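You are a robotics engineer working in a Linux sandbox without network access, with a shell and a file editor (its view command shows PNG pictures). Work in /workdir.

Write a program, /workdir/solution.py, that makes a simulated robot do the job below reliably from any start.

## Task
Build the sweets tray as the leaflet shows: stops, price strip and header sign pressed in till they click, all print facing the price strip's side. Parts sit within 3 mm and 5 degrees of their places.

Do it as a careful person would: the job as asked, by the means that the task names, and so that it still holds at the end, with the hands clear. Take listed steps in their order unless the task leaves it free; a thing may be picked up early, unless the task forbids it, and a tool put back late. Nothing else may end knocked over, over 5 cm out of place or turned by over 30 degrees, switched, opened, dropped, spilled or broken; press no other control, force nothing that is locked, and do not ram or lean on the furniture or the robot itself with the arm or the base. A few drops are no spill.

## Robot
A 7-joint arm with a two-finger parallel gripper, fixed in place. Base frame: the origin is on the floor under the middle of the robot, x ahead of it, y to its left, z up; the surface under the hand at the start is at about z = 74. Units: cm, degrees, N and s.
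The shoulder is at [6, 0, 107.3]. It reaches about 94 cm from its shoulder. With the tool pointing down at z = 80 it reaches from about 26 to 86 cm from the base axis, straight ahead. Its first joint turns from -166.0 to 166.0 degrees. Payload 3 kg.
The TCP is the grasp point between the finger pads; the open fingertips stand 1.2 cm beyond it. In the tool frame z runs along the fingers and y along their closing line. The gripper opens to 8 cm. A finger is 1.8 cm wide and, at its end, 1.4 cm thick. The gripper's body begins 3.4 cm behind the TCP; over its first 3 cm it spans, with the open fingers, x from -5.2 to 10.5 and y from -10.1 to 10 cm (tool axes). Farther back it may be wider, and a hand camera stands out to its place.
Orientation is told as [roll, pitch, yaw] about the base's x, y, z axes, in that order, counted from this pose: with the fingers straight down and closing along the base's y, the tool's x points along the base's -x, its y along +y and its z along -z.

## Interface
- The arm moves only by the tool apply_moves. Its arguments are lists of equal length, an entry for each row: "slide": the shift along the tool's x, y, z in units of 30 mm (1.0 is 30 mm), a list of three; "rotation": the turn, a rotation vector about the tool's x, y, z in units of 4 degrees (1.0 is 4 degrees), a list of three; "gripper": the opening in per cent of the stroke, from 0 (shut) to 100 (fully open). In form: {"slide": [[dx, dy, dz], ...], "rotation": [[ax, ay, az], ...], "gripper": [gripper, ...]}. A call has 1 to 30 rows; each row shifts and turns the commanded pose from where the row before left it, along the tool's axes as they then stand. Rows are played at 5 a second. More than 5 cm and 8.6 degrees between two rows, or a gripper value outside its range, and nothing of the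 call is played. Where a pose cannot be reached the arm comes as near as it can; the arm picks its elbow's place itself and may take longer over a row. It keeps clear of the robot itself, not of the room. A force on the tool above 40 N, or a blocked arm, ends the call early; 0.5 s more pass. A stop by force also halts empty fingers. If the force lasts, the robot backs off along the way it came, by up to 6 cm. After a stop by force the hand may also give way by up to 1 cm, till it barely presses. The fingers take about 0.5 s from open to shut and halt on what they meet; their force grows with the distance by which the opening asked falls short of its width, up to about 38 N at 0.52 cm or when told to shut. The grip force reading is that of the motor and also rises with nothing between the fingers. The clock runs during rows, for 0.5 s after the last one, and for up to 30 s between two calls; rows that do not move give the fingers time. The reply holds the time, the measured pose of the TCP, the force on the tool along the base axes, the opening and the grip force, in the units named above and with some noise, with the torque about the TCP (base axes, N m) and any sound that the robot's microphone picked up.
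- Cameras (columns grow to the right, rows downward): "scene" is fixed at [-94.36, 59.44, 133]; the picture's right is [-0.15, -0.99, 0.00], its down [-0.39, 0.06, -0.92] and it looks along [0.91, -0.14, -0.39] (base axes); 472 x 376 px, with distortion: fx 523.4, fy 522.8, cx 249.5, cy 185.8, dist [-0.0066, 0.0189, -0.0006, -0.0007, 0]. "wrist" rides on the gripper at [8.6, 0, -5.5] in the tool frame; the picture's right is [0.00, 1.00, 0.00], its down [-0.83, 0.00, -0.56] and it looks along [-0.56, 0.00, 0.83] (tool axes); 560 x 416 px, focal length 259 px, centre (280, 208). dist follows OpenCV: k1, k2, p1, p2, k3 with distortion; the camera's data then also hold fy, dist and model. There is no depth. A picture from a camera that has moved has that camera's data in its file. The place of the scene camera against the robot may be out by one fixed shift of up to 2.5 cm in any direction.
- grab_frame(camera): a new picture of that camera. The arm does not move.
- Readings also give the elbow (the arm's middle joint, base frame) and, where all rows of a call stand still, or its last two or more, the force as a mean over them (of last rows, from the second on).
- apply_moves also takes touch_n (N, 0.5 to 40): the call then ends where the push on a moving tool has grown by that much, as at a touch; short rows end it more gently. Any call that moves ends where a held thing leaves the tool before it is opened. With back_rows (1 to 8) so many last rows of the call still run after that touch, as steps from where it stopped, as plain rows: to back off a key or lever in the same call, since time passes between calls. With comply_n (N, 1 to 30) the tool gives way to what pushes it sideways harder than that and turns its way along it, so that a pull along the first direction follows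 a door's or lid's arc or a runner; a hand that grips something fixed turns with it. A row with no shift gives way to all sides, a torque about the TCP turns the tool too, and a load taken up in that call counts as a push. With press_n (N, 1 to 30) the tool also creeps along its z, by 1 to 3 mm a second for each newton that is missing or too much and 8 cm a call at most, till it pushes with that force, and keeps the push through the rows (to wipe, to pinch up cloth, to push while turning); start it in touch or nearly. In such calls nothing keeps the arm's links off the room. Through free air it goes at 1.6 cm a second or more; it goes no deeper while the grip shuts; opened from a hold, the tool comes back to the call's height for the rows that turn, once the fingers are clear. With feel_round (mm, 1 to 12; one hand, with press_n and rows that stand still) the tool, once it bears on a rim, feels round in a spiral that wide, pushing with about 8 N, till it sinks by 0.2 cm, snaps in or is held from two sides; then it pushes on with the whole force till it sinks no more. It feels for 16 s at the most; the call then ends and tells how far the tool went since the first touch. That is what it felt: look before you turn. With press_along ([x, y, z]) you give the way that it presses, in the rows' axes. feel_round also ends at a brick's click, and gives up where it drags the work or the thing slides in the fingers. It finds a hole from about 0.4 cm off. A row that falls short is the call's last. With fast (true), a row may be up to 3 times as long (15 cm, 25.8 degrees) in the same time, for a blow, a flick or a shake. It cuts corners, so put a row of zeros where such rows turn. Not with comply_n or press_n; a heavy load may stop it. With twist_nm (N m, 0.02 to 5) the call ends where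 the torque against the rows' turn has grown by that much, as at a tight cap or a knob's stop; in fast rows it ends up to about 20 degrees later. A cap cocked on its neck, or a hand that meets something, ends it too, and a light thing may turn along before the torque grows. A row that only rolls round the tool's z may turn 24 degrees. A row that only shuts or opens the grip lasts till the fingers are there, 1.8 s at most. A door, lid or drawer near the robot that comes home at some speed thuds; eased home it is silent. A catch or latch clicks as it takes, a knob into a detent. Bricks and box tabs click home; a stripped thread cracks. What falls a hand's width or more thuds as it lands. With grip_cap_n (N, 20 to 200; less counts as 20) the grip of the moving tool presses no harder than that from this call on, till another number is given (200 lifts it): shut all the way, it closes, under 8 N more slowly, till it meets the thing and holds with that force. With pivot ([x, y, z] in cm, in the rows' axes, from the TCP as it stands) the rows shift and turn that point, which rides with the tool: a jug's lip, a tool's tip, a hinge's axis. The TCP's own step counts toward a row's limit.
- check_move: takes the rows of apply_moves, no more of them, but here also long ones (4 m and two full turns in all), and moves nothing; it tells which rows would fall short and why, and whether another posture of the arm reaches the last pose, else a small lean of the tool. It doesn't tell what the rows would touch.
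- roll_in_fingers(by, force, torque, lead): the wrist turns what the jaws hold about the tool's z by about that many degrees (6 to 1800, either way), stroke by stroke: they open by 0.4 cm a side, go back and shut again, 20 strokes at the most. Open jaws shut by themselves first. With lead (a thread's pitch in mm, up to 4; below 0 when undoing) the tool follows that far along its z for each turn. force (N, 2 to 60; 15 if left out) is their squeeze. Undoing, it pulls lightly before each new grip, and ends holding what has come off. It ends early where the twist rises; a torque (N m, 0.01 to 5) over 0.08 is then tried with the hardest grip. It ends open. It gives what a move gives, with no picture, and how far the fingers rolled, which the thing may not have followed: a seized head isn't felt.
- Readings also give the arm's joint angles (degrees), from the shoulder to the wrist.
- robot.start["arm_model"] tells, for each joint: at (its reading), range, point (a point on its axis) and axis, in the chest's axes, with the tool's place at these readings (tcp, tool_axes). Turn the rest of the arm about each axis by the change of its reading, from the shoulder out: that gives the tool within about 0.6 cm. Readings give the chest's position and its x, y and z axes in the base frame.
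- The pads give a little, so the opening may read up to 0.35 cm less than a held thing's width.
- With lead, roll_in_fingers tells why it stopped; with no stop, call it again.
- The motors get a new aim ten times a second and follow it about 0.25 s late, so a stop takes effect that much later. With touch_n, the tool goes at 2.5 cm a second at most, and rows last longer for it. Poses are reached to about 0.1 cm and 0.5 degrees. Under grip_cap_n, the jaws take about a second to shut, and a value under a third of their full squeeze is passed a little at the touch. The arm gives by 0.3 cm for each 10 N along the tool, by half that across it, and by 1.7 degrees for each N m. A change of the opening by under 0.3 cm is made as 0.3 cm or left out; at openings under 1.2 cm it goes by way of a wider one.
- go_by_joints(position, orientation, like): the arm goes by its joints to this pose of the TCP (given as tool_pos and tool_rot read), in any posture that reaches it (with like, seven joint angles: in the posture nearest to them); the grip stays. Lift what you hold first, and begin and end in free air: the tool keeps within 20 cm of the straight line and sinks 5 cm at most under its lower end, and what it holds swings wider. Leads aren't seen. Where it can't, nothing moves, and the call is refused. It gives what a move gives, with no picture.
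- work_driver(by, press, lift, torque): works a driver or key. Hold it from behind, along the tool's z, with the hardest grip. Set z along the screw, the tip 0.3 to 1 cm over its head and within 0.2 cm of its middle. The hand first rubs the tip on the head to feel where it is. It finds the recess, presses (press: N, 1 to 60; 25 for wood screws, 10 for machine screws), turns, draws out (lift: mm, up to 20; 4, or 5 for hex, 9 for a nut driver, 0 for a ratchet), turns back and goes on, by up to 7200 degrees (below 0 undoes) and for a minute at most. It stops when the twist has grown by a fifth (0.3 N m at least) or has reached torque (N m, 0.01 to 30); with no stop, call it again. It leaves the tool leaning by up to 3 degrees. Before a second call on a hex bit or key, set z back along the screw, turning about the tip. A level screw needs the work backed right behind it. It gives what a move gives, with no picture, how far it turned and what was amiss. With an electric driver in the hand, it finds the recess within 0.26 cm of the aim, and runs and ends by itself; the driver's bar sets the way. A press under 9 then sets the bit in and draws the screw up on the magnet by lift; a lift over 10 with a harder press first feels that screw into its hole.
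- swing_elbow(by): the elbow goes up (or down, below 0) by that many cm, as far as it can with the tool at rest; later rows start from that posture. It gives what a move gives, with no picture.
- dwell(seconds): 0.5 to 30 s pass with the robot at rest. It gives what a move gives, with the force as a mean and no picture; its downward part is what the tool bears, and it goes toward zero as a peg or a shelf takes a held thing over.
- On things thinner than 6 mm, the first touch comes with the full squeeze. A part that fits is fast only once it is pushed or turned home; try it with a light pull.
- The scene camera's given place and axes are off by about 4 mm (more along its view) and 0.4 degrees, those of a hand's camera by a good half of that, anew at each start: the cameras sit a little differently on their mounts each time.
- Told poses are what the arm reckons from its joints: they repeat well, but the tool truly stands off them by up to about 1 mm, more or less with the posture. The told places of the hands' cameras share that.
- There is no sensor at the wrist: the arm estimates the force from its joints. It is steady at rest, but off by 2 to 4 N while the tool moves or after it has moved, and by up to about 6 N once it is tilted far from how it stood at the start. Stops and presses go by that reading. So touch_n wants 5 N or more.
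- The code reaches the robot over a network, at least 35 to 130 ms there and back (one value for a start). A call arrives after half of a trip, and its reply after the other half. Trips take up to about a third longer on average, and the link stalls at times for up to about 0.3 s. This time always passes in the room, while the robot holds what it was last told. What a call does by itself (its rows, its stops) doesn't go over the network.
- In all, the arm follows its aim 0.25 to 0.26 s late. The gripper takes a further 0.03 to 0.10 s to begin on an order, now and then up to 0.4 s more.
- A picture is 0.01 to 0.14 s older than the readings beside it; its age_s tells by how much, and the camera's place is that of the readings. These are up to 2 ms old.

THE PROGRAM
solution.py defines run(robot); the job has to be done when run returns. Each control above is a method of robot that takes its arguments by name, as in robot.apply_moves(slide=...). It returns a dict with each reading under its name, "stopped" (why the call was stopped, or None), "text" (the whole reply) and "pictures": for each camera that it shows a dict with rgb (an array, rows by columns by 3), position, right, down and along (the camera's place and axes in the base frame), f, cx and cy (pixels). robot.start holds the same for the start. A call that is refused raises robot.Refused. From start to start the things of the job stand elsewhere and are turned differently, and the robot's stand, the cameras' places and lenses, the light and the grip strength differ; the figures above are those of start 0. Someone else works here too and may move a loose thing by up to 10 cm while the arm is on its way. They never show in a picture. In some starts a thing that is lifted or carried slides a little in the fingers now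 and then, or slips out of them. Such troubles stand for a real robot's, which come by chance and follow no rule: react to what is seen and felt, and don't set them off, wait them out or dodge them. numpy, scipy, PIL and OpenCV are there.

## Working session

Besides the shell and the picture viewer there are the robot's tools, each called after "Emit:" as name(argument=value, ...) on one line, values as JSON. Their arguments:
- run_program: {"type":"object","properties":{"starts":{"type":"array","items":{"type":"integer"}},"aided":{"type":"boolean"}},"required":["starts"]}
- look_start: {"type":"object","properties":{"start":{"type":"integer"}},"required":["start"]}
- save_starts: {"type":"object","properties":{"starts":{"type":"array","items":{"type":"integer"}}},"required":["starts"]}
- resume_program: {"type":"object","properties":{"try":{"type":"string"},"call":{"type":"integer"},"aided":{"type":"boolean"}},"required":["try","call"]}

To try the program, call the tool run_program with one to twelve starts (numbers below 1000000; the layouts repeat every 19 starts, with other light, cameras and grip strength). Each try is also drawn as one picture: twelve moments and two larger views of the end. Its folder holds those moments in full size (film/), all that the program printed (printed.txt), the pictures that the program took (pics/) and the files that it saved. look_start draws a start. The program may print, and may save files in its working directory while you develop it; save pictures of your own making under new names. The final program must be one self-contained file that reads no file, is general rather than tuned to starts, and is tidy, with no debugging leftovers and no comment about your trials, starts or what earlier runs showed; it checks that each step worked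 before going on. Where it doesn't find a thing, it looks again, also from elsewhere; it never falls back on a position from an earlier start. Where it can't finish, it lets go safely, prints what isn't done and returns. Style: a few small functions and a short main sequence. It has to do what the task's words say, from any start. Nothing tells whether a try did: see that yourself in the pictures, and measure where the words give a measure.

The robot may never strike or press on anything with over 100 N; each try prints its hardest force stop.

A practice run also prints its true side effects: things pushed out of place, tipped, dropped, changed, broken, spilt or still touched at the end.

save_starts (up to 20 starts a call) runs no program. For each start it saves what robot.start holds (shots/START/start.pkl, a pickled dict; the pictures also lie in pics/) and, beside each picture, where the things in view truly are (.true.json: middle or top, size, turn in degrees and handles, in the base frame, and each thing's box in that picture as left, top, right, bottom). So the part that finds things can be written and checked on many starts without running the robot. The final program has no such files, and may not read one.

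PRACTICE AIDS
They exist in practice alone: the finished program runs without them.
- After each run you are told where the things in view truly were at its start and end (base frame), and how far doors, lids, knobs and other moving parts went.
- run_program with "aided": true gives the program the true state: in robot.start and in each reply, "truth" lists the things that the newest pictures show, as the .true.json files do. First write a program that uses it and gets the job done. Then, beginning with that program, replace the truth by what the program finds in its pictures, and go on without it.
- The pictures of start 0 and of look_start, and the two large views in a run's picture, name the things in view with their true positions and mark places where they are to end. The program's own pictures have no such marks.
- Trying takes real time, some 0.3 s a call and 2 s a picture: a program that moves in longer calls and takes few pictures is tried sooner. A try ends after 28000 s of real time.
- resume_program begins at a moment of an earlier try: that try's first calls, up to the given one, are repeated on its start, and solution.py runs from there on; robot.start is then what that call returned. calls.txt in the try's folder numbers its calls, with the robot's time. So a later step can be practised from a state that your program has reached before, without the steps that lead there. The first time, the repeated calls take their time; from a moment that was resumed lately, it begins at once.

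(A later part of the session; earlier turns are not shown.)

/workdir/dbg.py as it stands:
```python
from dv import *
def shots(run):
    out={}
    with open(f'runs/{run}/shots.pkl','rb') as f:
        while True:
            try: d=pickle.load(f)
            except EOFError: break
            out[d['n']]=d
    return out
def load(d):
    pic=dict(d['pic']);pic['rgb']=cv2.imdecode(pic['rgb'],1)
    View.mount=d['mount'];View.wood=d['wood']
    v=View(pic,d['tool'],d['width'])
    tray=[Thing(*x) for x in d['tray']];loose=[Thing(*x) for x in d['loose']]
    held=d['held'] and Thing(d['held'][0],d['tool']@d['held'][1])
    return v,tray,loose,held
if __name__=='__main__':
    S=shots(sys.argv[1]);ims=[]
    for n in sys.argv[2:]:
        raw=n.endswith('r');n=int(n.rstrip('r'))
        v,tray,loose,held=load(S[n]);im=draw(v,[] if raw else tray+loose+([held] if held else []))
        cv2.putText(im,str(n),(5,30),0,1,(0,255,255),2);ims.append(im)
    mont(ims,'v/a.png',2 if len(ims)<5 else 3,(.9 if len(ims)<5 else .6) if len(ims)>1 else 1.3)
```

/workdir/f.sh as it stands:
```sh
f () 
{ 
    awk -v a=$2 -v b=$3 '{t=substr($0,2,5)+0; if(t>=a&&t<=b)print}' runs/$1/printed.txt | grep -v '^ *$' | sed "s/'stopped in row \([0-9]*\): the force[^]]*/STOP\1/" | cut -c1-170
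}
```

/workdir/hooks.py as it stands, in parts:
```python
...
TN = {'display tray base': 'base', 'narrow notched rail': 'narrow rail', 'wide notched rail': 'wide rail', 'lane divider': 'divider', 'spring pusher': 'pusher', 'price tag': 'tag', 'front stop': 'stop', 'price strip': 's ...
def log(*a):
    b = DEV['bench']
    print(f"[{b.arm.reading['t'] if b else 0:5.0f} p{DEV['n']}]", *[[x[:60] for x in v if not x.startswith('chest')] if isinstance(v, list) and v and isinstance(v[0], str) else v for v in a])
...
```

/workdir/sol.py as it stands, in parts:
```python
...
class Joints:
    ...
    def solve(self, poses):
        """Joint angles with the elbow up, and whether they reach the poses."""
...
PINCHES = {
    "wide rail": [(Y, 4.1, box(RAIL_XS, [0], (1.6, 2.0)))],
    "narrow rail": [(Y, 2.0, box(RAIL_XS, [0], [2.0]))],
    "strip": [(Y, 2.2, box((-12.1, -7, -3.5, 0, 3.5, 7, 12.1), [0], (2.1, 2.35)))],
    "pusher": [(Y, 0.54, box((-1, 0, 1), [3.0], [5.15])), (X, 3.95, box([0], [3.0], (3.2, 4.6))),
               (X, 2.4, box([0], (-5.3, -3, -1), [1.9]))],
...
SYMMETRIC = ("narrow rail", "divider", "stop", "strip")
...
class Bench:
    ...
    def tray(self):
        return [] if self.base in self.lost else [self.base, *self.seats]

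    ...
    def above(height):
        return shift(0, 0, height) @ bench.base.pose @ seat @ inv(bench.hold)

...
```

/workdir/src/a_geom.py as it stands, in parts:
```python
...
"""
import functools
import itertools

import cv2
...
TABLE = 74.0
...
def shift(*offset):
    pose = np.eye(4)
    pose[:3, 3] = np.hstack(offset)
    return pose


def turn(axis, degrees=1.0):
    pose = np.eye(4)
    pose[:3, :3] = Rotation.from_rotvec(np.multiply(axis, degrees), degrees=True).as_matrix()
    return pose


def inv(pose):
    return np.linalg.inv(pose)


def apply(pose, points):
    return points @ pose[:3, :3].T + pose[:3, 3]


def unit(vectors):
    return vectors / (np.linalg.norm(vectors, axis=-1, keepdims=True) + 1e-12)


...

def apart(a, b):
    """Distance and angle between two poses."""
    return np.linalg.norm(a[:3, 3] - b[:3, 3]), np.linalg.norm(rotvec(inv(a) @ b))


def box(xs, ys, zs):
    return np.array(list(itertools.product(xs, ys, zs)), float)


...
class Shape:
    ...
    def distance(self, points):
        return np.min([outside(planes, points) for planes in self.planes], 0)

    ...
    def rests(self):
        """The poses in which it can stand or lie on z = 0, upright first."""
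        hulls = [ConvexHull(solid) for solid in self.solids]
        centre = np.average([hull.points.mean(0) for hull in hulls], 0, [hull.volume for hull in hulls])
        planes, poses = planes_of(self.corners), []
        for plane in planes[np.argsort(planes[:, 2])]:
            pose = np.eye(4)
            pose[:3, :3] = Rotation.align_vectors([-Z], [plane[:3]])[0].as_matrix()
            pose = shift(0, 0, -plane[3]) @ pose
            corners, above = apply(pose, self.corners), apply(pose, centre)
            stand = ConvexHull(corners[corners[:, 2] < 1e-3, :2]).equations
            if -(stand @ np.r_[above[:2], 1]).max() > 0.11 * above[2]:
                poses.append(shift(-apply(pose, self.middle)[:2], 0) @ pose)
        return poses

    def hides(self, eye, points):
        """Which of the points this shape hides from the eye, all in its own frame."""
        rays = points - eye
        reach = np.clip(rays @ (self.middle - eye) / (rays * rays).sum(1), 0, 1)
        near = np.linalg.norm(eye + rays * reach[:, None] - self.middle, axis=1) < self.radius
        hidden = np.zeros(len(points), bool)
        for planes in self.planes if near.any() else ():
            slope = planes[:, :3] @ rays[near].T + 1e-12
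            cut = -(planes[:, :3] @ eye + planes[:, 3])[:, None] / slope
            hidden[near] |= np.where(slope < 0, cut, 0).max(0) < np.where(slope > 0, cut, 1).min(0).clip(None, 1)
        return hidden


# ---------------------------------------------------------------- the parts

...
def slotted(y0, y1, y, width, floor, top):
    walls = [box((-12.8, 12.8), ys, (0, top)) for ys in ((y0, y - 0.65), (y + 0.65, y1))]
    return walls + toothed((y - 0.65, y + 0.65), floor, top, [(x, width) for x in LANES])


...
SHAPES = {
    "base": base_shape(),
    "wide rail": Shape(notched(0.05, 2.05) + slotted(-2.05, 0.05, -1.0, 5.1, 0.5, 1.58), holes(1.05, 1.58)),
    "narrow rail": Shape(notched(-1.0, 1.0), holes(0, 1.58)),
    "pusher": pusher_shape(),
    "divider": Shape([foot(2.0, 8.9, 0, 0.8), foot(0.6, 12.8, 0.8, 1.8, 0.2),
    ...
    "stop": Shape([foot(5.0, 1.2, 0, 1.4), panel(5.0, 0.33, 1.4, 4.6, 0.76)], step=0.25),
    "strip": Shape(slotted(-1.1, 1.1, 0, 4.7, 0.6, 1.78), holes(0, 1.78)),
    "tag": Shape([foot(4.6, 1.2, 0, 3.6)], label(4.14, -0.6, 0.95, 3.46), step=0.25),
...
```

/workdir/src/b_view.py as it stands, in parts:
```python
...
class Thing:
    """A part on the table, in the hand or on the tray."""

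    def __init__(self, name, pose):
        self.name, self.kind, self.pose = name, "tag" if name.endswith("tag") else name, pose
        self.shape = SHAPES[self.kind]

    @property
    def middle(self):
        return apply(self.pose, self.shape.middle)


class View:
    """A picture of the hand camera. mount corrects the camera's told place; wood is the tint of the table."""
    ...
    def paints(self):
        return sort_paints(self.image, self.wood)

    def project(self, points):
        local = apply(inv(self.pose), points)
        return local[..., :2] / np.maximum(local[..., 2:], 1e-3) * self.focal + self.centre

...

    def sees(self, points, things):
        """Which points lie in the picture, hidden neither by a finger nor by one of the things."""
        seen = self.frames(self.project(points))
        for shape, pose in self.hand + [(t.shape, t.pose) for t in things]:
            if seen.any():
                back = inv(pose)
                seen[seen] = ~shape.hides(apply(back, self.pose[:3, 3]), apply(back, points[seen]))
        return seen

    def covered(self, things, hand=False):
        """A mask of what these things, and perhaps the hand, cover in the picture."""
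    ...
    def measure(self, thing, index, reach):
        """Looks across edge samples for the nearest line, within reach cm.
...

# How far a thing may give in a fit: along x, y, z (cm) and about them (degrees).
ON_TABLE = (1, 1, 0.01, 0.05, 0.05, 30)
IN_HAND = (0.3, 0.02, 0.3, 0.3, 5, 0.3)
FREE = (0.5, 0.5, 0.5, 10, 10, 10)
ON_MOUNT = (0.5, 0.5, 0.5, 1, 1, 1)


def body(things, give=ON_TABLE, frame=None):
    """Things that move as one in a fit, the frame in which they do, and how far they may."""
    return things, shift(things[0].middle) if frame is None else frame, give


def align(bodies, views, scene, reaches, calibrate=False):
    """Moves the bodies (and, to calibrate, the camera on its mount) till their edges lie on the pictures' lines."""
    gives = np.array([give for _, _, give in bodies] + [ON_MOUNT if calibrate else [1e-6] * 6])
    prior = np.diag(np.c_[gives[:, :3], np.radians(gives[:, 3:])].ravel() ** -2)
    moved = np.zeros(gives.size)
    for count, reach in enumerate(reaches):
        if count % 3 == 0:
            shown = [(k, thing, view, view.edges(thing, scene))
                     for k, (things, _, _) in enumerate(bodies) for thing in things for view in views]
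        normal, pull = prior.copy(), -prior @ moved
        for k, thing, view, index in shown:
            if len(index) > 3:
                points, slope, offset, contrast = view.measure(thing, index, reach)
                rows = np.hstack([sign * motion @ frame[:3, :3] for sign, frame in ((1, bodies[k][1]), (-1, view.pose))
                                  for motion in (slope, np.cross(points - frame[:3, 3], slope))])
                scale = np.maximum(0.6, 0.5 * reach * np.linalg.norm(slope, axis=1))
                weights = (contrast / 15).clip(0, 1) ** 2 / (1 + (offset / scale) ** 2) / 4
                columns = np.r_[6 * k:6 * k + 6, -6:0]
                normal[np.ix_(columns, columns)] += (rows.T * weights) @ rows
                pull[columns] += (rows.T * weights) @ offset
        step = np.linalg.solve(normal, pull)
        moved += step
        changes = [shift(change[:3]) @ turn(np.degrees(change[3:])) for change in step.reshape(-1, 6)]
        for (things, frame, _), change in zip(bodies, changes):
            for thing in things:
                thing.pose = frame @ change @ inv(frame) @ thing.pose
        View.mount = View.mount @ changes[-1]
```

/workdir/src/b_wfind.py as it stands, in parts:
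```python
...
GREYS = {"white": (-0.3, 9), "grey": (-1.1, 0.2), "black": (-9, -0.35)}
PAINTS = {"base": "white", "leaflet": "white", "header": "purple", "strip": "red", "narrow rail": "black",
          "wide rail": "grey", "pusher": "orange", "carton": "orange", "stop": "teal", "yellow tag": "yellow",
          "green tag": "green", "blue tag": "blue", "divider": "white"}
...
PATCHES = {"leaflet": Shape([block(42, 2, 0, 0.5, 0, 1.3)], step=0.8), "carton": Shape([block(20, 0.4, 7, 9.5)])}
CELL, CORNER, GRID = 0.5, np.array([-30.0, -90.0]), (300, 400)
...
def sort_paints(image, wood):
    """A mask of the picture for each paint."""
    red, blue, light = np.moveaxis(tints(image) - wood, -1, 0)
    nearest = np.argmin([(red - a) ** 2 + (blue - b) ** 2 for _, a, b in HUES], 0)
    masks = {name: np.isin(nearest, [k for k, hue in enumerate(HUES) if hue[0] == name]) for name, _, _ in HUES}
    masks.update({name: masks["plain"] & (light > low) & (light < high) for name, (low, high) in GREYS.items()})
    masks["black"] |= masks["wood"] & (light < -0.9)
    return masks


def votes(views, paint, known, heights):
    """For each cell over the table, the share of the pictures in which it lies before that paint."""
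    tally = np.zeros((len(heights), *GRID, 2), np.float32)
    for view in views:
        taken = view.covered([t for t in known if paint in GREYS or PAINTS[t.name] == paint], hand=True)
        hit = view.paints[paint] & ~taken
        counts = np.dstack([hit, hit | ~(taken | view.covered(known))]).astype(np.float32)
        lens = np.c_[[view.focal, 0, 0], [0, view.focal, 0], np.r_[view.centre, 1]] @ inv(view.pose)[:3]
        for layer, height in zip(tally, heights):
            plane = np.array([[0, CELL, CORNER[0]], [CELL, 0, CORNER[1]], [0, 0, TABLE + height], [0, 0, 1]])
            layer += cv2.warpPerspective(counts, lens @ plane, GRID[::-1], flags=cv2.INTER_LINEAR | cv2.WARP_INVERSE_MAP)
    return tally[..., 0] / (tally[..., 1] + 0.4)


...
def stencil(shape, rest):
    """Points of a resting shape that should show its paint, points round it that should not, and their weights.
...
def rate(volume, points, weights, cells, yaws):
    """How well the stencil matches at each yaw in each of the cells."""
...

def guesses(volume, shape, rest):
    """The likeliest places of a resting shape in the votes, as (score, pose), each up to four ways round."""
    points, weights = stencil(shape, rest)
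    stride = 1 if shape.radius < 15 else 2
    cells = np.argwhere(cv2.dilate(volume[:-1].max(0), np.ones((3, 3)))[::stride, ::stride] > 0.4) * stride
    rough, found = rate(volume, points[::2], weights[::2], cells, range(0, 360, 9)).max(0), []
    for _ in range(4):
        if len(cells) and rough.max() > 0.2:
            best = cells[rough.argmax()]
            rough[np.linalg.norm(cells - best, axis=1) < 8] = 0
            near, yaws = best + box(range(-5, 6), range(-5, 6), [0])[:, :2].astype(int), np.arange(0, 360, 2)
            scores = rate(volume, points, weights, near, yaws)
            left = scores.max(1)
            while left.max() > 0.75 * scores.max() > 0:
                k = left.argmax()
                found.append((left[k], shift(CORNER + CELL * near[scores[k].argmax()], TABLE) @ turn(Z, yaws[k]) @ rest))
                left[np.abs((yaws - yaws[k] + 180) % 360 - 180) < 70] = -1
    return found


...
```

```bash
cd /workdir && mkdir -p old/src2 && cp src/*.py hooks.py old/src2/ && python - <<'E'
import re
p='src/a_geom.py';s=open(p).read()
s=s.replace('''import functools
import itertools
''','''import collections
import functools
import itertools
''')
a=s.index('    def hides(self, eye, points):');b=s.index('# ---------------------------------------------------------------- the parts')
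s=s[:a]+'''    def entry(self, eye, rays, limit=np.inf):
        """After how many lengths of each ray from the eye it meets this shape, all in the shape's frame."""
        reach = np.clip(rays @ (self.middle - eye) / (rays * rays).sum(1), 0, limit)
        near = np.linalg.norm(eye + rays * reach[:, None] - self.middle, axis=1) < self.radius
        entry = np.full(len(rays), np.inf)
        for planes in self.planes if near.any() else ():
            slope = planes[:, :3] @ rays[near].T + 1e-12
            cut = -(planes[:, :3] @ eye + planes[:, 3])[:, None] / slope
            first, last = np.where(slope < 0, cut, 0).max(0), np.where(slope > 0, cut, np.inf).min(0)
            entry[near] = np.minimum(entry[near], np.where(first < last, first, np.inf))
        return entry


'''+s[b:]
s=s.replace("> 0.11 * above[2]","> 0.035 * above[2]")
s=s.replace('slotted(-1.1, 1.1, 0, 4.7, 0.6, 1.78)','slotted(-1.1, 1.1, 0, 4.7, 0.8, 1.78)')
s=s.replace('''def apart(a, b):''','''def about(point, motion):
    """The motion with its origin moved to a point."""
    return shift(point) @ motion @ shift(-point)


def apart(a, b):''')
open(p,'w').write(s)

p='src/b_view.py';s=open(p).read()
s=s.replace('''    """A part on the table, in the hand or on the tray."""

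    def __init__(self, name, pose):
        self.name, self.kind, self.pose = name, "tag" if name.endswith("tag") else name, pose
        self.shape = SHAPES[self.kind]
''','''    """A part on the table, in the hand or on the tray. The base carries riders, each in its seat."""

    def __init__(self, name, pose=None):
        self.name, self.kind, self.pose = name, "tag" if name.endswith("tag") else name, pose
        self.shape, self.riders = SHAPES[self.kind], {}

    @property
    def group(self):
        return [self, *self.riders]

    def put(self, pose):
        self.pose = pose
        for rider, seat in self.riders.items():
            rider.pose = pose @ seat
''')
s=s.replace('''    def sees(self, points, things):
        """Which points lie in the picture, hidden neither by a finger nor by one of the things."""
        seen = self.frames(self.project(points))
        for shape, pose in self.hand + [(t.shape, t.pose) for t in things]:
            if seen.any():
                back = inv(pose)
                seen[seen] = ~shape.hides(apply(back, self.pose[:3, 3]), apply(back, points[seen]))
        return seen
''','''    def cast(self, rays, things, limit=np.inf):
        """After how many lengths of each ray from the lens it meets a finger or one of the things."""
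        return np.min([shape.entry((self.pose[:3, 3] - pose[:3, 3]) @ pose[:3, :3], rays @ pose[:3, :3], limit)
                       for shape, pose in self.hand + [(t.shape, t.pose) for t in things]], 0)

    def sees(self, points, things):
        """Which points lie in the picture and are not hidden."""
        seen = self.frames(self.project(points))
        if seen.any():
            seen[seen] = self.cast(points[seen] - self.pose[:3, 3], things, 1) > 1
        return seen

    def depth(self, things):
        """The depth of the things and the fingers at every other pixel."""
        pixels = np.dstack(np.indices(self.image.shape[:2])[::-1, ::2, ::2])
        rays = np.dstack([(pixels - self.centre) / self.focal, np.ones(pixels.shape[:2])]) @ self.pose[:3, :3].T
        return self.cast(rays.reshape(-1, 3), things).reshape(rays.shape[:2])
''')
a=s.index('# How far a thing may give in a fit')
s=s[:a]+'''# How far a thing may give in a fit: along x, y, z (cm) and about them (degrees).
ON_TABLE = (1, 1, 0.01, 0.05, 0.05, 30)
NUDGED = (0.25, 0.25, 0.05, 0.1, 0.1, 3)
IN_HAND = (0.06, 0.04, 0.06, 0.3, 0.7, 0.3)
SLIPPED = (0.3, 0.04, 0.3, 0.3, 2.5, 0.3)
FREE = (0.5, 0.5, 0.5, 10, 10, 10)
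ON_MOUNT = (0.5, 0.5, 0.5, 1, 1, 1)
# How far from an edge its line is looked for, round by round (cm).
REACHES = np.array([0.7, 0.5, 0.35, 0.25, 0.2, 0.15])


def align(things, views, scene, give, reaches=REACHES, frame=None, calibrate=False):
    """Moves the things (and, to calibrate, the camera on its mount) till their edges lie on the pictures' lines.

    They give along and about the axes of the frame, or else about their middles.
    """
    frames = [shift(thing.middle) if frame is None else frame for thing in things]
    gives = np.array([give] * len(things) + [ON_MOUNT if calibrate else [1e-6] * 6])
    prior = np.diag(np.c_[gives[:, :3], np.radians(gives[:, 3:])].ravel() ** -2)
    moved = np.zeros(gives.size)
    for count, reach in enumerate(reaches):
        if count % 3 == 0:
            shown = [(k, part, view, view.edges(part, scene + thing.group))
                     for k, thing in enumerate(things) for part in thing.group for view in views]
        normal, pull = prior.copy(), -prior @ moved
        for k, part, view, index in shown:
            if len(index) > 3:
                points, slope, offset, contrast = view.measure(part, index, reach)
                rows = np.hstack([sign * motion @ axes[:3, :3] for sign, axes in ((1, frames[k]), (-1, view.pose))
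                                  for motion in (slope, np.cross(points - axes[:3, 3], slope))])
                scale = np.maximum(0.6, 0.5 * reach * np.linalg.norm(slope, axis=1))
                weights = (contrast / 15).clip(0, 1) ** 2 / (1 + (offset / scale) ** 2) / 4
                columns = np.r_[6 * k:6 * k + 6, -6:0]
                normal[np.ix_(columns, columns)] += (rows.T * weights) @ rows
                pull[columns] += (rows.T * weights) @ offset
        step = np.linalg.solve(normal, pull)
        moved += step
        changes = [shift(change[:3]) @ turn(np.degrees(change[3:])) for change in step.reshape(-1, 6)]
        for thing, axes, change in zip(things, frames, changes):
            thing.put(axes @ change @ inv(axes) @ thing.pose)
        View.mount = View.mount @ changes[-1]
'''
open(p,'w').write(s)

p='src/b_wfind.py';s=open(p).read()
s=s.replace('''    masks["black"] |= masks["wood"] & (light < -0.9)
    return masks
''','''    masks["black"] |= masks["wood"] & (light < -0.9)
    masks["any"] = masks["black"] | ~masks["wood"]
    return masks


def cells_of(points):
    index = ((points[..., :2] - CORNER) / CELL).round().astype(int).clip(0, np.array(GRID) - 1)
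    return index[..., 0], index[..., 1]


def explained(view, paint, known):
    """A mask of the picture where the hand or a known thing may account for that paint."""
    return view.covered([t for t in known if paint in (PAINTS[t.name], "any", *GREYS)], hand=True)
''')
s=s.replace('''        taken = view.covered([t for t in known if paint in GREYS or PAINTS[t.name] == paint], hand=True)
''','''        taken = explained(view, paint, known)
''')
a=s.index('def guesses(volume')
s=s[:a]+'''def peaks(volume, shape, rest):
    """The likeliest places of a resting shape in the votes, as (score, pose), each up to four ways round."""
    points, weights = stencil(shape, rest)
    stride = 1 if shape.radius < 15 else 2
    cells = np.argwhere(cv2.dilate(volume[:-1].max(0), np.ones((3, 3)))[::stride, ::stride] > 0.4) * stride
    rough, found = rate(volume, points[::2], weights[::2], cells, range(0, 360, 9)).max(0), []
    for _ in range(4):
        if len(cells) and rough.max() > 0.2:
            best = cells[rough.argmax()]
            rough[np.linalg.norm(cells - best, axis=1) < 8] = 0
            near, yaws = best + box(range(-5, 6), range(-5, 6), [0])[:, :2].astype(int), np.arange(0, 360, 2)
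            scores = rate(volume, points, weights, near, yaws)
            left = scores.max(1)
            while left.max() > 0.75 * scores.max() > 0:
                k = left.argmax()
                found.append((left[k], shift(CORNER + CELL * near[scores[k].argmax()], TABLE) @ turn(Z, yaws[k]) @ rest))
                left[np.abs((yaws - yaws[k] + 180) % 360 - 180) < 70] = -1
    return found


def resting_guesses(thing, views, known, area):
    """Likely poses of a thing that stands on the table or, if it is a stop, lies there."""
    patch = PATCHES.get(thing.name, thing.shape)
    rests = [np.eye(4)] + [rest for rest in patch.rests if thing.kind == "stop" and rest[2, 1] > 0.9]
    heights = np.arange(CELL / 2, patch.high[2] + 1, CELL)
    volume = votes(views, "any" if thing.riders else PAINTS[thing.name], known, heights)
    volume = np.concatenate([volume * area, volume.min(0, keepdims=True)])
    found = sorted((peak for rest in rests for peak in peaks(volume, patch, rest)), key=lambda peak: -peak[0])
    return [pose for score, pose in found[:24] if score > 0.75 * found[0][0]]


def overlap_meter(thing, views, known):
    """A function that tells, for many turns and middles of the thing, how much of its paint each accounts for."""
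    shape, paint, maps = thing.shape, PAINTS[thing.name], []
    index = np.random.default_rng(0).choice(np.flatnonzero(~shape.printed), 100)
    skin, normals = (shape.skin[index] - shape.middle).astype(np.float32), shape.normals[index].astype(np.float32)
    for view in views:
        alike = [t for t in known if PAINTS[t.name] == paint or {PAINTS[t.name], paint} <= set(GREYS)]
        gain = np.where(view.paints[paint], ~view.covered(alike, hand=True), -1).astype(np.float32)
        maps.append((np.pad(cv2.blur(gain, (3, 3))[::2, ::2], 1), np.pad(view.depth(known), 1)))

    def overlap(turns, middles):
        axes, middles = turns.as_matrix().astype(np.float32), middles.astype(np.float32)
        points = skin @ axes.swapaxes(1, 2) + middles[:, None]
        total = -len(views) * (points[..., 2] < TABLE - 0.2).sum(1).astype(float)
        for view, (gain, depth) in zip(views, maps):
            eye = view.pose.astype(np.float32)
            local = (points - eye[:3, 3]) @ eye[:3, :3]
            pixels = (local[..., :2] / local[..., 2:].clip(1) * view.focal + view.centre.astype(np.float32)) / 2 + 1.5
            at = tuple(pixels[..., 1 - k].astype(int).clip(0, size - 1) for k, size in enumerate(gain.shape))
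            facing = (np.einsum("nd,ndk->nk", unit(eye[:3, 3] - middles), axes) @ normals.T).clip(0)
            total += (facing * gain[at] * (local[..., 2] < depth[at] + 0.3)).sum(1)
        return total
    return overlap


def tumbled_guesses(thing, views, known, area):
    """Likely poses of a part that may lie anyhow: random ones, bred till they cover its paint in the pictures."""
    random, overlap = np.random.default_rng(len(known)), overlap_meter(thing, views, known)
    volume = votes(views, PAINTS[thing.name], known, np.arange(0.5, 11)) * area
    layer, *cell = np.unravel_index(random.choice(volume.size, 24000, p=unit_sum(volume.ravel() ** 4.0)), volume.shape)
    middles = np.c_[CORNER + CELL * np.transpose(cell), TABLE + 0.5 + layer]
    turns = Rotation.from_quat(random.normal(size=(len(middles), 4)))
    best = np.argsort(-overlap(turns, middles))[:160]
    turns, middles = turns[best], middles[best]
    for scale in np.geomspace(1.5, 0.12, 14):
        parent = np.repeat(np.arange(len(middles)), 30)
        noise = random.normal(size=(len(parent), 6)) * (random.random((len(parent), 6)) < 0.5) * scale
        noise[::30] = 0
        arms = np.hypot(*(np.roll(thing.shape.high - thing.shape.low, k) / 2 for k in (1, 2)))
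        turns, middles = turns[parent] * Rotation.from_rotvec(noise[:, 3:] / arms), middles[parent] + turns[parent].apply(noise[:, :3])
        scores = overlap(turns, middles).reshape(-1, 30)
        best = (30 * np.arange(len(scores)) + scores.argmax(1))[np.argsort(-scores.max(1))[:int(0.88 * len(scores))]]
        turns, middles = turns[best], middles[best]
    poses = []
    for rotation, middle in zip(turns, middles):
        pose = shift(middle) @ turn(rotation.as_rotvec(degrees=True)) @ shift(-thing.shape.middle)
        if all(np.greater(apart(pose, other), (0.8, 12)).any() for other in poses):
            poses.append(pose)
    return poses[:14] + flips(thing.shape, poses[0])


def unit_sum(weights):
    return (weights + 1e-12) / (weights + 1e-12).sum()


def flips(shape, pose):
    """The pose turned half round each of the shape's axes."""
    return [pose @ about(shape.middle, turn(axis, 180)) for axis in (X, Y, Z)]


def evidence(thing, views, scene):
    """The shares of the thing's faces and edges that the pictures bear out.

    The edges are judged for each of its axes apart, and the worst counts.
    """
    painted, lines, scene = [np.zeros(0)], np.zeros((2, 3)), scene + thing.group
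    for view, part in itertools.product(views, thing.group):
        index = view.edges(part, scene)
        points, faces = view.faces(part, scene)
        if len(index) > 3 and len(faces) > 3:
            column, row = view.project(points).round().astype(int).T
            painted.append(view.paints[PAINTS[part.name]][row, column] != part.shape.printed[faces])
            _, slope, offset, contrast = view.measure(part, index, 0.25)
            slack = np.maximum(0.8, 0.08 * np.linalg.norm(slope, axis=1))
            match = (contrast / 10).clip(0, 1) * np.exp(-0.5 * (offset / slack) ** 2)
            lines += np.array([match, np.ones(len(match))]) @ (unit(slope) @ thing.pose[:3, :3]) ** 2
    painted = np.concatenate(painted)
    return painted.sum() / (len(painted) + 1), ((lines[0] + lines[0].sum() / (lines[1].sum() + 1)) / (lines[1] + 1)).min()


def stands_out(thing, views, scene):
    """The share of the pixels round the thing that are not of its paint."""
    rim = []
    for view in views:
        inner = cv2.dilate(view.covered(thing.group).astype(np.uint8), np.ones((3, 3)))
        ring = (cv2.dilate(inner, np.ones((7, 7))) > inner) & ~explained(view, PAINTS[thing.name], scene)
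        rim.append(~view.paints[PAINTS[thing.name]][ring])
    return np.concatenate(rim + [[False, True]]).mean()


def showing(thing, view, scene):
    """How well a picture shows the thing: the share of it in plain sight, less with distance."""
    share = np.mean([len(view.edges(part, scene)) / len(part.shape.edges) for part in thing.group[:3]])
    return share * 30 / max(20, np.linalg.norm(view.pose[:3, 3] - thing.middle))


Fit = collections.namedtuple("Fit", "score paint edges pose")


def fit(thing, pose, views, scene, give, reaches=REACHES, frame=None):
    """Tries the thing in a pose: aligns it to the pictures that show it best, and judges the outcome."""
    before = pose if thing.pose is None else thing.pose
    thing.put(pose)
    if len(views) > 5:
        views = sorted(views, key=lambda view: -showing(thing, view, scene))[:5]
    align([thing], views, scene, give, reaches, frame)
    paint, edges = evidence(thing, views, scene)
    outcome = Fit(paint + edges + stands_out(thing, views, scene), paint, edges, thing.pose)
    thing.put(before)
    return outcome


def best_of(fits):
    return max(fits, key=lambda outcome: outcome.score, default=None)


def sunk(shape, pose, scene):
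    """How deep a shape in this pose reaches into the table or into one of the things."""
    points = apply(pose, shape.cloud)
    return max([TABLE - points[:, 2].min()] + [-t.shape.distance(apply(inv(t.pose), points)).min() for t in scene])


def settled(shape, pose):
    """The nearest pose in which the shape rests on the bare table."""
    rest = max(shape.rests, key=lambda rest: rest[2, :3] @ pose[2, :3])
    level = turn(Rotation.align_vectors([Z], [pose[:3, :3] @ rest[2, :3]])[0].as_rotvec(degrees=True))
    pose = about(apply(pose, shape.middle), level) @ pose
    return shift(0, 0, TABLE - apply(pose, shape.corners)[:, 2].min()) @ pose


def detect(thing, views, known, area, tumbled):
    """Looks in an area for the thing, apart from the known ones. Gives its pose, or None."""
    reaches = REACHES * (2.6 if thing.name in PATCHES or thing.riders else 1.3)
    fits = [fit(thing, pose, views, known, ON_TABLE, reaches) for pose in resting_guesses(thing, views, known, area)]
    if tumbled and thing.kind in PINCHES:
        for pose in tumbled_guesses(thing, views, known, area):
            free = fit(thing, pose, views, known, FREE)
            flat = settled(thing.shape, free.pose)
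            if np.less(apart(flat, free.pose), (1.0, 15)).all():
                fits.append(fit(thing, flat, views, known, ON_TABLE))
            fits.append(free._replace(score=free.score - 0.1))
        fits = [outcome for outcome in fits if sunk(thing.shape, outcome.pose, known) < 0.4]
    best = best_of(f for f in fits if thing.name in PATCHES or f.paint > 0.55 and f.edges > 0.22)
    log('  detect', thing.name, len(fits), best and np.array(best[:3]))  #dev
    return best and best.pose
'''
open(p,'w').write(s)
E
cat > t2.py <<'E'
from dbg import *
def err(t,pose,truth):
    c=[u for u in truth if TN.get(u['name'])==t.kind and 'centre' in u]
    m=apply(pose,t.shape.middle)
    u=min(c,key=lambda u:np.linalg.norm(m-u['centre'])) if c else None
    return u and (m-u['centre'],u['tilt'],round(np.degrees(np.arccos(pose[2,2].clip(-1,1)))))
def area(c,r=15): return np.hypot(*(np.indices(GRID)*CELL+(CORNER-c[:2])[:,None,None]))<r
if __name__=='__main__':
    S=shots('011_start8');V=[load(S[n])[0] for n in (152,153,154,155)];v,tray,loose,held=load(S[155])
    for t in tray[1:]:
        t0=time.time();known=[u for u in tray+loose if u is not t];p=Thing(t.name)
        pose=detect(p,V,known,area(t.middle),True)
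        print(t.name,round(time.time()-t0),pose is not None and min(([round(x,2) for x in apart(pose@f,t.pose)] for f in ([np.eye(4)]+[turn(Z,180)]*(t.kind in SYMMETRIC))),key=lambda a:a[1]))
E
export OMP_NUM_THREADS=1 OPENBLAS_NUM_THREADS=1; time python t2.py
```

```text
Traceback (most recent call last):
  File "/workdir/t2.py", line 12, in <module>
    pose=detect(p,V,known,area(t.middle),True)
  File "/workdir/sol.py", line 678, in detect
    reaches = REACHES * (2.6 if thing.name in PATCHES or thing.riders else 1.3)
              ~~~~~~~~^~~~~~~~~~~~~~~~~~~~~~~~~~~~~~~~~~~~~~~~~~~~~~~~~~~~~~~~~
TypeError: can't multiply sequence by non-int of type 'float'

real	0m0.704s
user	0m0.491s
sys	0m0.125s
```

```bash
cd /workdir && sed -i '/^REACHES = (0.7/,+1d' src/e_bench.py && export OMP_NUM_THREADS=1 OPENBLAS_NUM_THREADS=1; time python t2.py
```

```text
[    0 p0]   detect wide rail 17 None
wide rail 3 False
[    0 p0]   detect narrow rail 0 None
narrow rail 3 False
[    0 p0]   detect pusher 3 [2.54 0.91 0.74]
pusher 3 [np.float64(0.03), np.float64(0.82)]
[    0 p0]   detect pusher 4 [2.47 0.92 0.68]
pusher 3 [np.float64(0.22), np.float64(4.56)]
[    0 p0]   detect pusher 7 [2.38 0.88 0.66]
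pusher 3 [np.float64(0.23), np.float64(6.42)]
[    0 p0]   detect divider 9 [1.85 0.69 0.28]
divider 3 [np.float64(7.02), np.float64(152.94)]
[    0 p0]   detect divider 17 [1.94 0.99 0.32]
divider 2 [np.float64(12.97), np.float64(135.16)]
[    0 p0]   detect divider 17 [2.05 0.91 0.32]
divider 2 [np.float64(17.4), np.float64(88.97)]
[    0 p0]   detect divider 8 None
divider 3 False
[    0 p0]   detect stop 2 [2.24 0.93 0.47]
stop 2 [np.float64(0.6), np.float64(8.97)]
[    0 p0]   detect stop 4 [2.48 0.95 0.63]
stop 3 [np.float64(0.3), np.float64(2.27)]
[    0 p0]   detect stop 2 [2.41 0.94 0.59]
stop 3 [np.float64(0.44), np.float64(4.24)]
[    0 p0]   detect strip 2 None
strip 3 False
[    0 p0]   detect blue tag 5 [2.23 0.89 0.52]
blue tag 2 [np.float64(2.04), np.float64(91.01)]
[    0 p0]   detect yellow tag 9 [2.36 0.89 0.61]
yellow tag 2 [np.float64(4.23), np.float64(176.82)]
[    0 p0]   detect green tag 3 [2.07 0.82 0.36]
green tag 2 [np.float64(3.72), np.float64(163.02)]
[    0 p0]   detect header 2 [2.54 0.89 0.75]
header 3 [np.float64(0.14), np.float64(1.74)]
real	0m47.936s
user	0m47.031s
sys	0m2.267s
```

```bash
cd /workdir && . ./f.sh; f 011_start16 70 400 | grep -v travel | head -30;  f 011_start2 1000 1400 | grep -v travel | head -60
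```

```text
[   77 p17]   see wide rail show 0.66 paint 0.94 edges 0.95 moved 0.05 0.0 [-0.03  0.07 -0.01]
[   82 p18]   see wide rail show 0.69 paint 0.79 edges 0.94 moved 0.01 0.0 [-0.05  0.07 -0.01]
[   83 p18]   gripped 4.08 4.1 29.1 [0.7, 1.7, -0.3] [ 0.07 -0.05  0.02  0.03  0.11 -0.23]
[   87 p18] TROUBLE the arm was stopped on its way ['stopped in row 8: the held thing left the tool; the commande']
[   87 p18] LOST wide rail
[  108 p22] find wide rail [ 41.   21.5  74.8 -45.6  -0.    0.    1. ]
[  108 p22] TROUBLE no way to bring a wide rail to its seat []
[  116 p22] TROUBLE no way to bring a wide rail to its seat []
[  120 p22] TROUBLE no way to bring a wide rail to its seat []
[  124 p22] real time 159 cpu 30
[ 1001 p137]   gripped 4.53 4.6 29.1 [0.0, 0.1, 0.2] [ 0.07  0.01  0.03 -0.1  -0.21  0.07]
[ 1009 p138]   in hand [ 0.07 -0.02 -0.01  0.2  -0.   -0.04] [0.82 0.92]  w 4.53
[ 1009 p138]   see base show 0.00 paint 0.86 edges 0.86 moved 0.04 0.1 [-0.09 -0.05  0.24]
[ 1013 p139]   in hand [-0.01 -0.02  0.04  0.11 -0.05  0.01] [0.77 0.88]  w 4.53
[ 1013 p139]   see base show 0.00 paint 0.83 edges 0.87 moved 0.01 0.1 [-0.1  -0.05  0.24]
[ 1017 p139]   inserted [0, 0] left 0.2 True [-1.0, -0.5, 2.9] [STOP14]
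[ 1019 p140]   in hand [ 0.03 -0.01  0.04  0.1  -0.1  -0.01] [0.84 0.96]  w 4.53
[ 1019 p140]   see base show 0.00 paint 0.83 edges 0.86 moved 0.03 0.1 [-0.07 -0.05  0.24]
[ 1022 p140]   inserted [0, 0] left 0.92 True [-0.3, -1.4, -0.1] [STOP10]
[ 1023 p141]   in hand [ 0.02 -0.    0.03  0.07 -0.15 -0.03] [0.91 0.99]  w 4.53
[ 1023 p141]   see base show 0.00 paint 0.81 edges 0.87 moved 0.01 0.0 [-0.06 -0.05  0.23]
[ 1026 p141]   inserted [0.1, 0.1] left 1.03 True [0.0, -0.5, 2.1] [STOP10]
[ 1028 p142]   in hand [-0.04 -0.01  0.05  0.11 -0.35  0.01] [0.66 0.77]  w 4.53
[ 1028 p142]   see base show 0.00 paint 0.80 edges 0.87 moved 0.04 0.0 [-0.1  -0.04  0.23]
[ 1031 p142]   inserted [-0.1, -0.1] left 1.2 True [0.5, -1.0, 2.1] [STOP9]
[ 1032 p142] TROUBLE the green tag does not go into its seat []
[ 1039 p143]   in hand [-0.    0.   -0.01 -0.01 -0.07 -0.02] [0.97 0.97]  w 4.53
[ 1042 p143]   set down False [0.1, -0.7, 0.2] -0.01
[ 1046 p144]   see green tag show 0.55 paint 0.96 edges 0.99 moved 0.08 0.1 [-0.09  0.04 -0.  ]
[ 1046 p144] MOVE green tag [  65.7    2.5   75.8 -146.3   -0.     0.     1. ] cost 4.3 grip [0.  0.  3.2] 4.6 ('green tag', 0.0, -9.6, 0.6)
[ 1050 p145]   see green tag show 0.55 paint 0.96 edges 0.99 moved 0.02 0.1 [-0.1   0.05 -0.  ]
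[ 1055 p146]   see green tag show 0.55 paint 0.96 edges 0.93 moved 0.01 0.1 [-0.09  0.06 -0.  ]
[ 1056 p146]   gripped 4.53 4.6 28.8 [0.3, 0.1, 0.2] [ 0.02  0.    0.04 -0.3  -0.31 -0.24]
[ 1065 p147]   in hand [ 0.02 -0.02  0.    0.18  0.02 -0.02] [0.84 0.95]  w 4.53
[ 1065 p147]   see base show 0.00 paint 0.86 edges 0.86 moved 0.00 0.0 [-0.1  -0.04  0.23]
[ 1068 p148]   in hand [-0.02 -0.01 -0.01  0.09 -0.02 -0.02] [0.91 0.95]  w 4.53
[ 1068 p148]   see base show 0.00 paint 0.84 edges 0.86 moved 0.02 0.1 [-0.09 -0.05  0.23]
[ 1072 p148]   inserted [0, 0] left 0.21 True [0.1, 0.2, 1.0] [STOP14]
[ 1074 p149]   in hand [-0.02 -0.01  0.02  0.1  -0.02 -0.02] [0.94 0.97]  w 4.53
[ 1074 p149]   see base show 0.00 paint 0.82 edges 0.88 moved 0.01 0.0 [-0.08 -0.06  0.23]
[ 1077 p149]   inserted [0, 0] left 0.93 True [0.3, -0.8, 1.0] [STOP11]
[ 1079 p150]   in hand [-0.03 -0.01 -0.01  0.11 -0.1  -0.  ] [0.86 0.92]  w 4.53
[ 1079 p150]   see base show 0.00 paint 0.84 edges 0.88 moved 0.02 0.0 [-0.09 -0.07  0.25]
[ 1082 p150]   inserted [0.1, 0.1] left 0.98 True [-2.3, -2.2, 2.7] [STOP11]
[ 1084 p151]   in hand [-0.03 -0.01 -0.01  0.09 -0.07  0.  ] [0.79 0.88]  w 4.53
[ 1084 p151]   see base show 0.00 paint 0.82 edges 0.87 moved 0.02 0.0 [-0.09 -0.05  0.25]
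[ 1087 p151]   inserted [-0.1, -0.1] left 0.93 True [1.8, -0.7, 1.1] [STOP11]
[ 1088 p151] TROUBLE the green tag does not go into its seat []
[ 1095 p152]   in hand [-0.04  0.02  0.01 -0.14  0.14 -0.04] [0.65 0.84]  w 4.53
[ 1098 p152]   set down False [-0.8, -0.6, 1.4] 0.07
[ 1102 p153]   see green tag show 0.55 paint 0.96 edges 0.97 moved 0.06 0.1 [-0.02 -0.   -0.  ]
[ 1102 p153] MOVE green tag [  65.7    2.5   75.8 -146.4   -0.     0.     1. ] cost 4.3 grip [0.  0.  3.2] 4.6 ('green tag', 0.0, -9.6, 0.6)
[ 1106 p154]   see green tag show 0.55 paint 0.98 edges 0.98 moved 0.01 0.2 [-0.02 -0.01 -0.  ]
[ 1110 p155]   see green tag show 0.55 paint 0.96 edges 0.94 moved 0.06 0.2 [-0.05  0.04 -0.  ]
[ 1112 p155]   gripped 4.53 4.6 28.9 [0.1, 0.0, 1.1] [ 0.03  0.01 -0.   -0.    0.1   0.35]
[ 1120 p156]   in hand [-1.13 -0.01  0.71  0.17 26.87  0.04] [0.23 0.59] SLID w 4.53
[ 1120 p156]   see base show 0.00 paint 0.85 edges 0.86 moved 0.03 0.0 [-0.07 -0.03  0.24]
[ 1130 p157]   in hand [-0.04  0.   -0.06 -0.07  2.96  0.04] [0.88 0.95]  w 4.53
[ 1130 p157]   see base show 0.00 paint 0.58 edges 0.86 moved 0.04 0.1 [-0.08 -0.06  0.27]
[ 1133 p157]   inserted [0, 0] left 1.17 True [-1.6, -1.8, 1.8] [STOP9]
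[ 1134 p158]   in hand [-0.    0.   -0.01 -0.04 -0.08  0.02] [0.76 0.77]  w 4.53
[ 1134 p158]   see base show 0.00 paint 0.58 edges 0.83 moved 0.06 0.4 [-0.07 -0.    0.28]
[ 1137 p158]   inserted [0, 0] left 1.14 True [0.6, -1.0, 1.7] [STOP10]
[ 1139 p159]   in hand [-0.02  0.   -0.03 -0.07  2.91  0.05] [0.8  0.97]  w 4.53
[ 1139 p159]   see base show 0.00 paint 0.61 edges 0.84 moved 0.05 0.1 [-0.1   0.04  0.26]
[ 1141 p159]   inserted [0.1, 0.1] left 1.39 True [-0.3, -0.7, 1.1] [STOP8]
[ 1143 p160]   in hand [-0.12 -0.    0.01 -0.07  2.9   0.05] [0.85 0.82]  w 4.53
[ 1143 p160]   see base show 0.00 paint 0.59 edges 0.83 moved 0.02 0.0 [-0.08  0.03  0.27]
[ 1146 p160]   inserted [-0.1, -0.1] left 1.22 True [-0.6, -2.0, 2.3] [STOP9]
[ 1147 p160] TROUBLE the green tag does not go into its seat []
```

```bash
cd /workdir && export OMP_NUM_THREADS=1 OPENBLAS_NUM_THREADS=1; cat > t1.py <<'E'
from dbg import *
S=shots('011_start2')
for n in (152,155,156,157,158,159,160):
    v,tray,loose,held=load(S[n])
    c=[u for u in S[n]['truth'] if u['name']=='price tag']
    u=min(c,key=lambda u:np.linalg.norm(S[n]['tool'][:3,3]-u['centre']))
    print(n,apply(inv(S[n]['tool']),np.array(u['centre'])),u['tilt'],u['yaw'],'tool lean',np.degrees(np.arccos(-S[n]['tool'][2,2])).round(),held and apply(S[n]['held'][1],held.shape.middle))
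E
python t1.py; python dbg.py 011_start2 152r 156r 157 160
```

```text
152 [0.03 0.03 1.4 ] 0 -147.0 tool lean 0.0 [-0.01  0.    1.36]
155 [ 0.03 -0.03  1.39] 0 -146.0 tool lean 0.0 None
156 [ 0.08 -0.03  1.78] 0 -45.0 tool lean 0.0 [-0.04  0.    1.4 ]
157 [0.05 0.   1.79] 27 -45.0 tool lean 27.0 [-0.52 -0.01  1.98]
158 [ 0.09 -0.01  1.77] 28 -45.0 tool lean 28.0 [-0.52 -0.01  1.98]
159 [0.08 0.04 1.71] 28 -45.0 tool lean 28.0 [-0.52 -0.01  1.98]
160 [ 0.15 -0.04  1.71] 27 -44.0 tool lean 27.0 [-0.52 -0.01  1.98]
```

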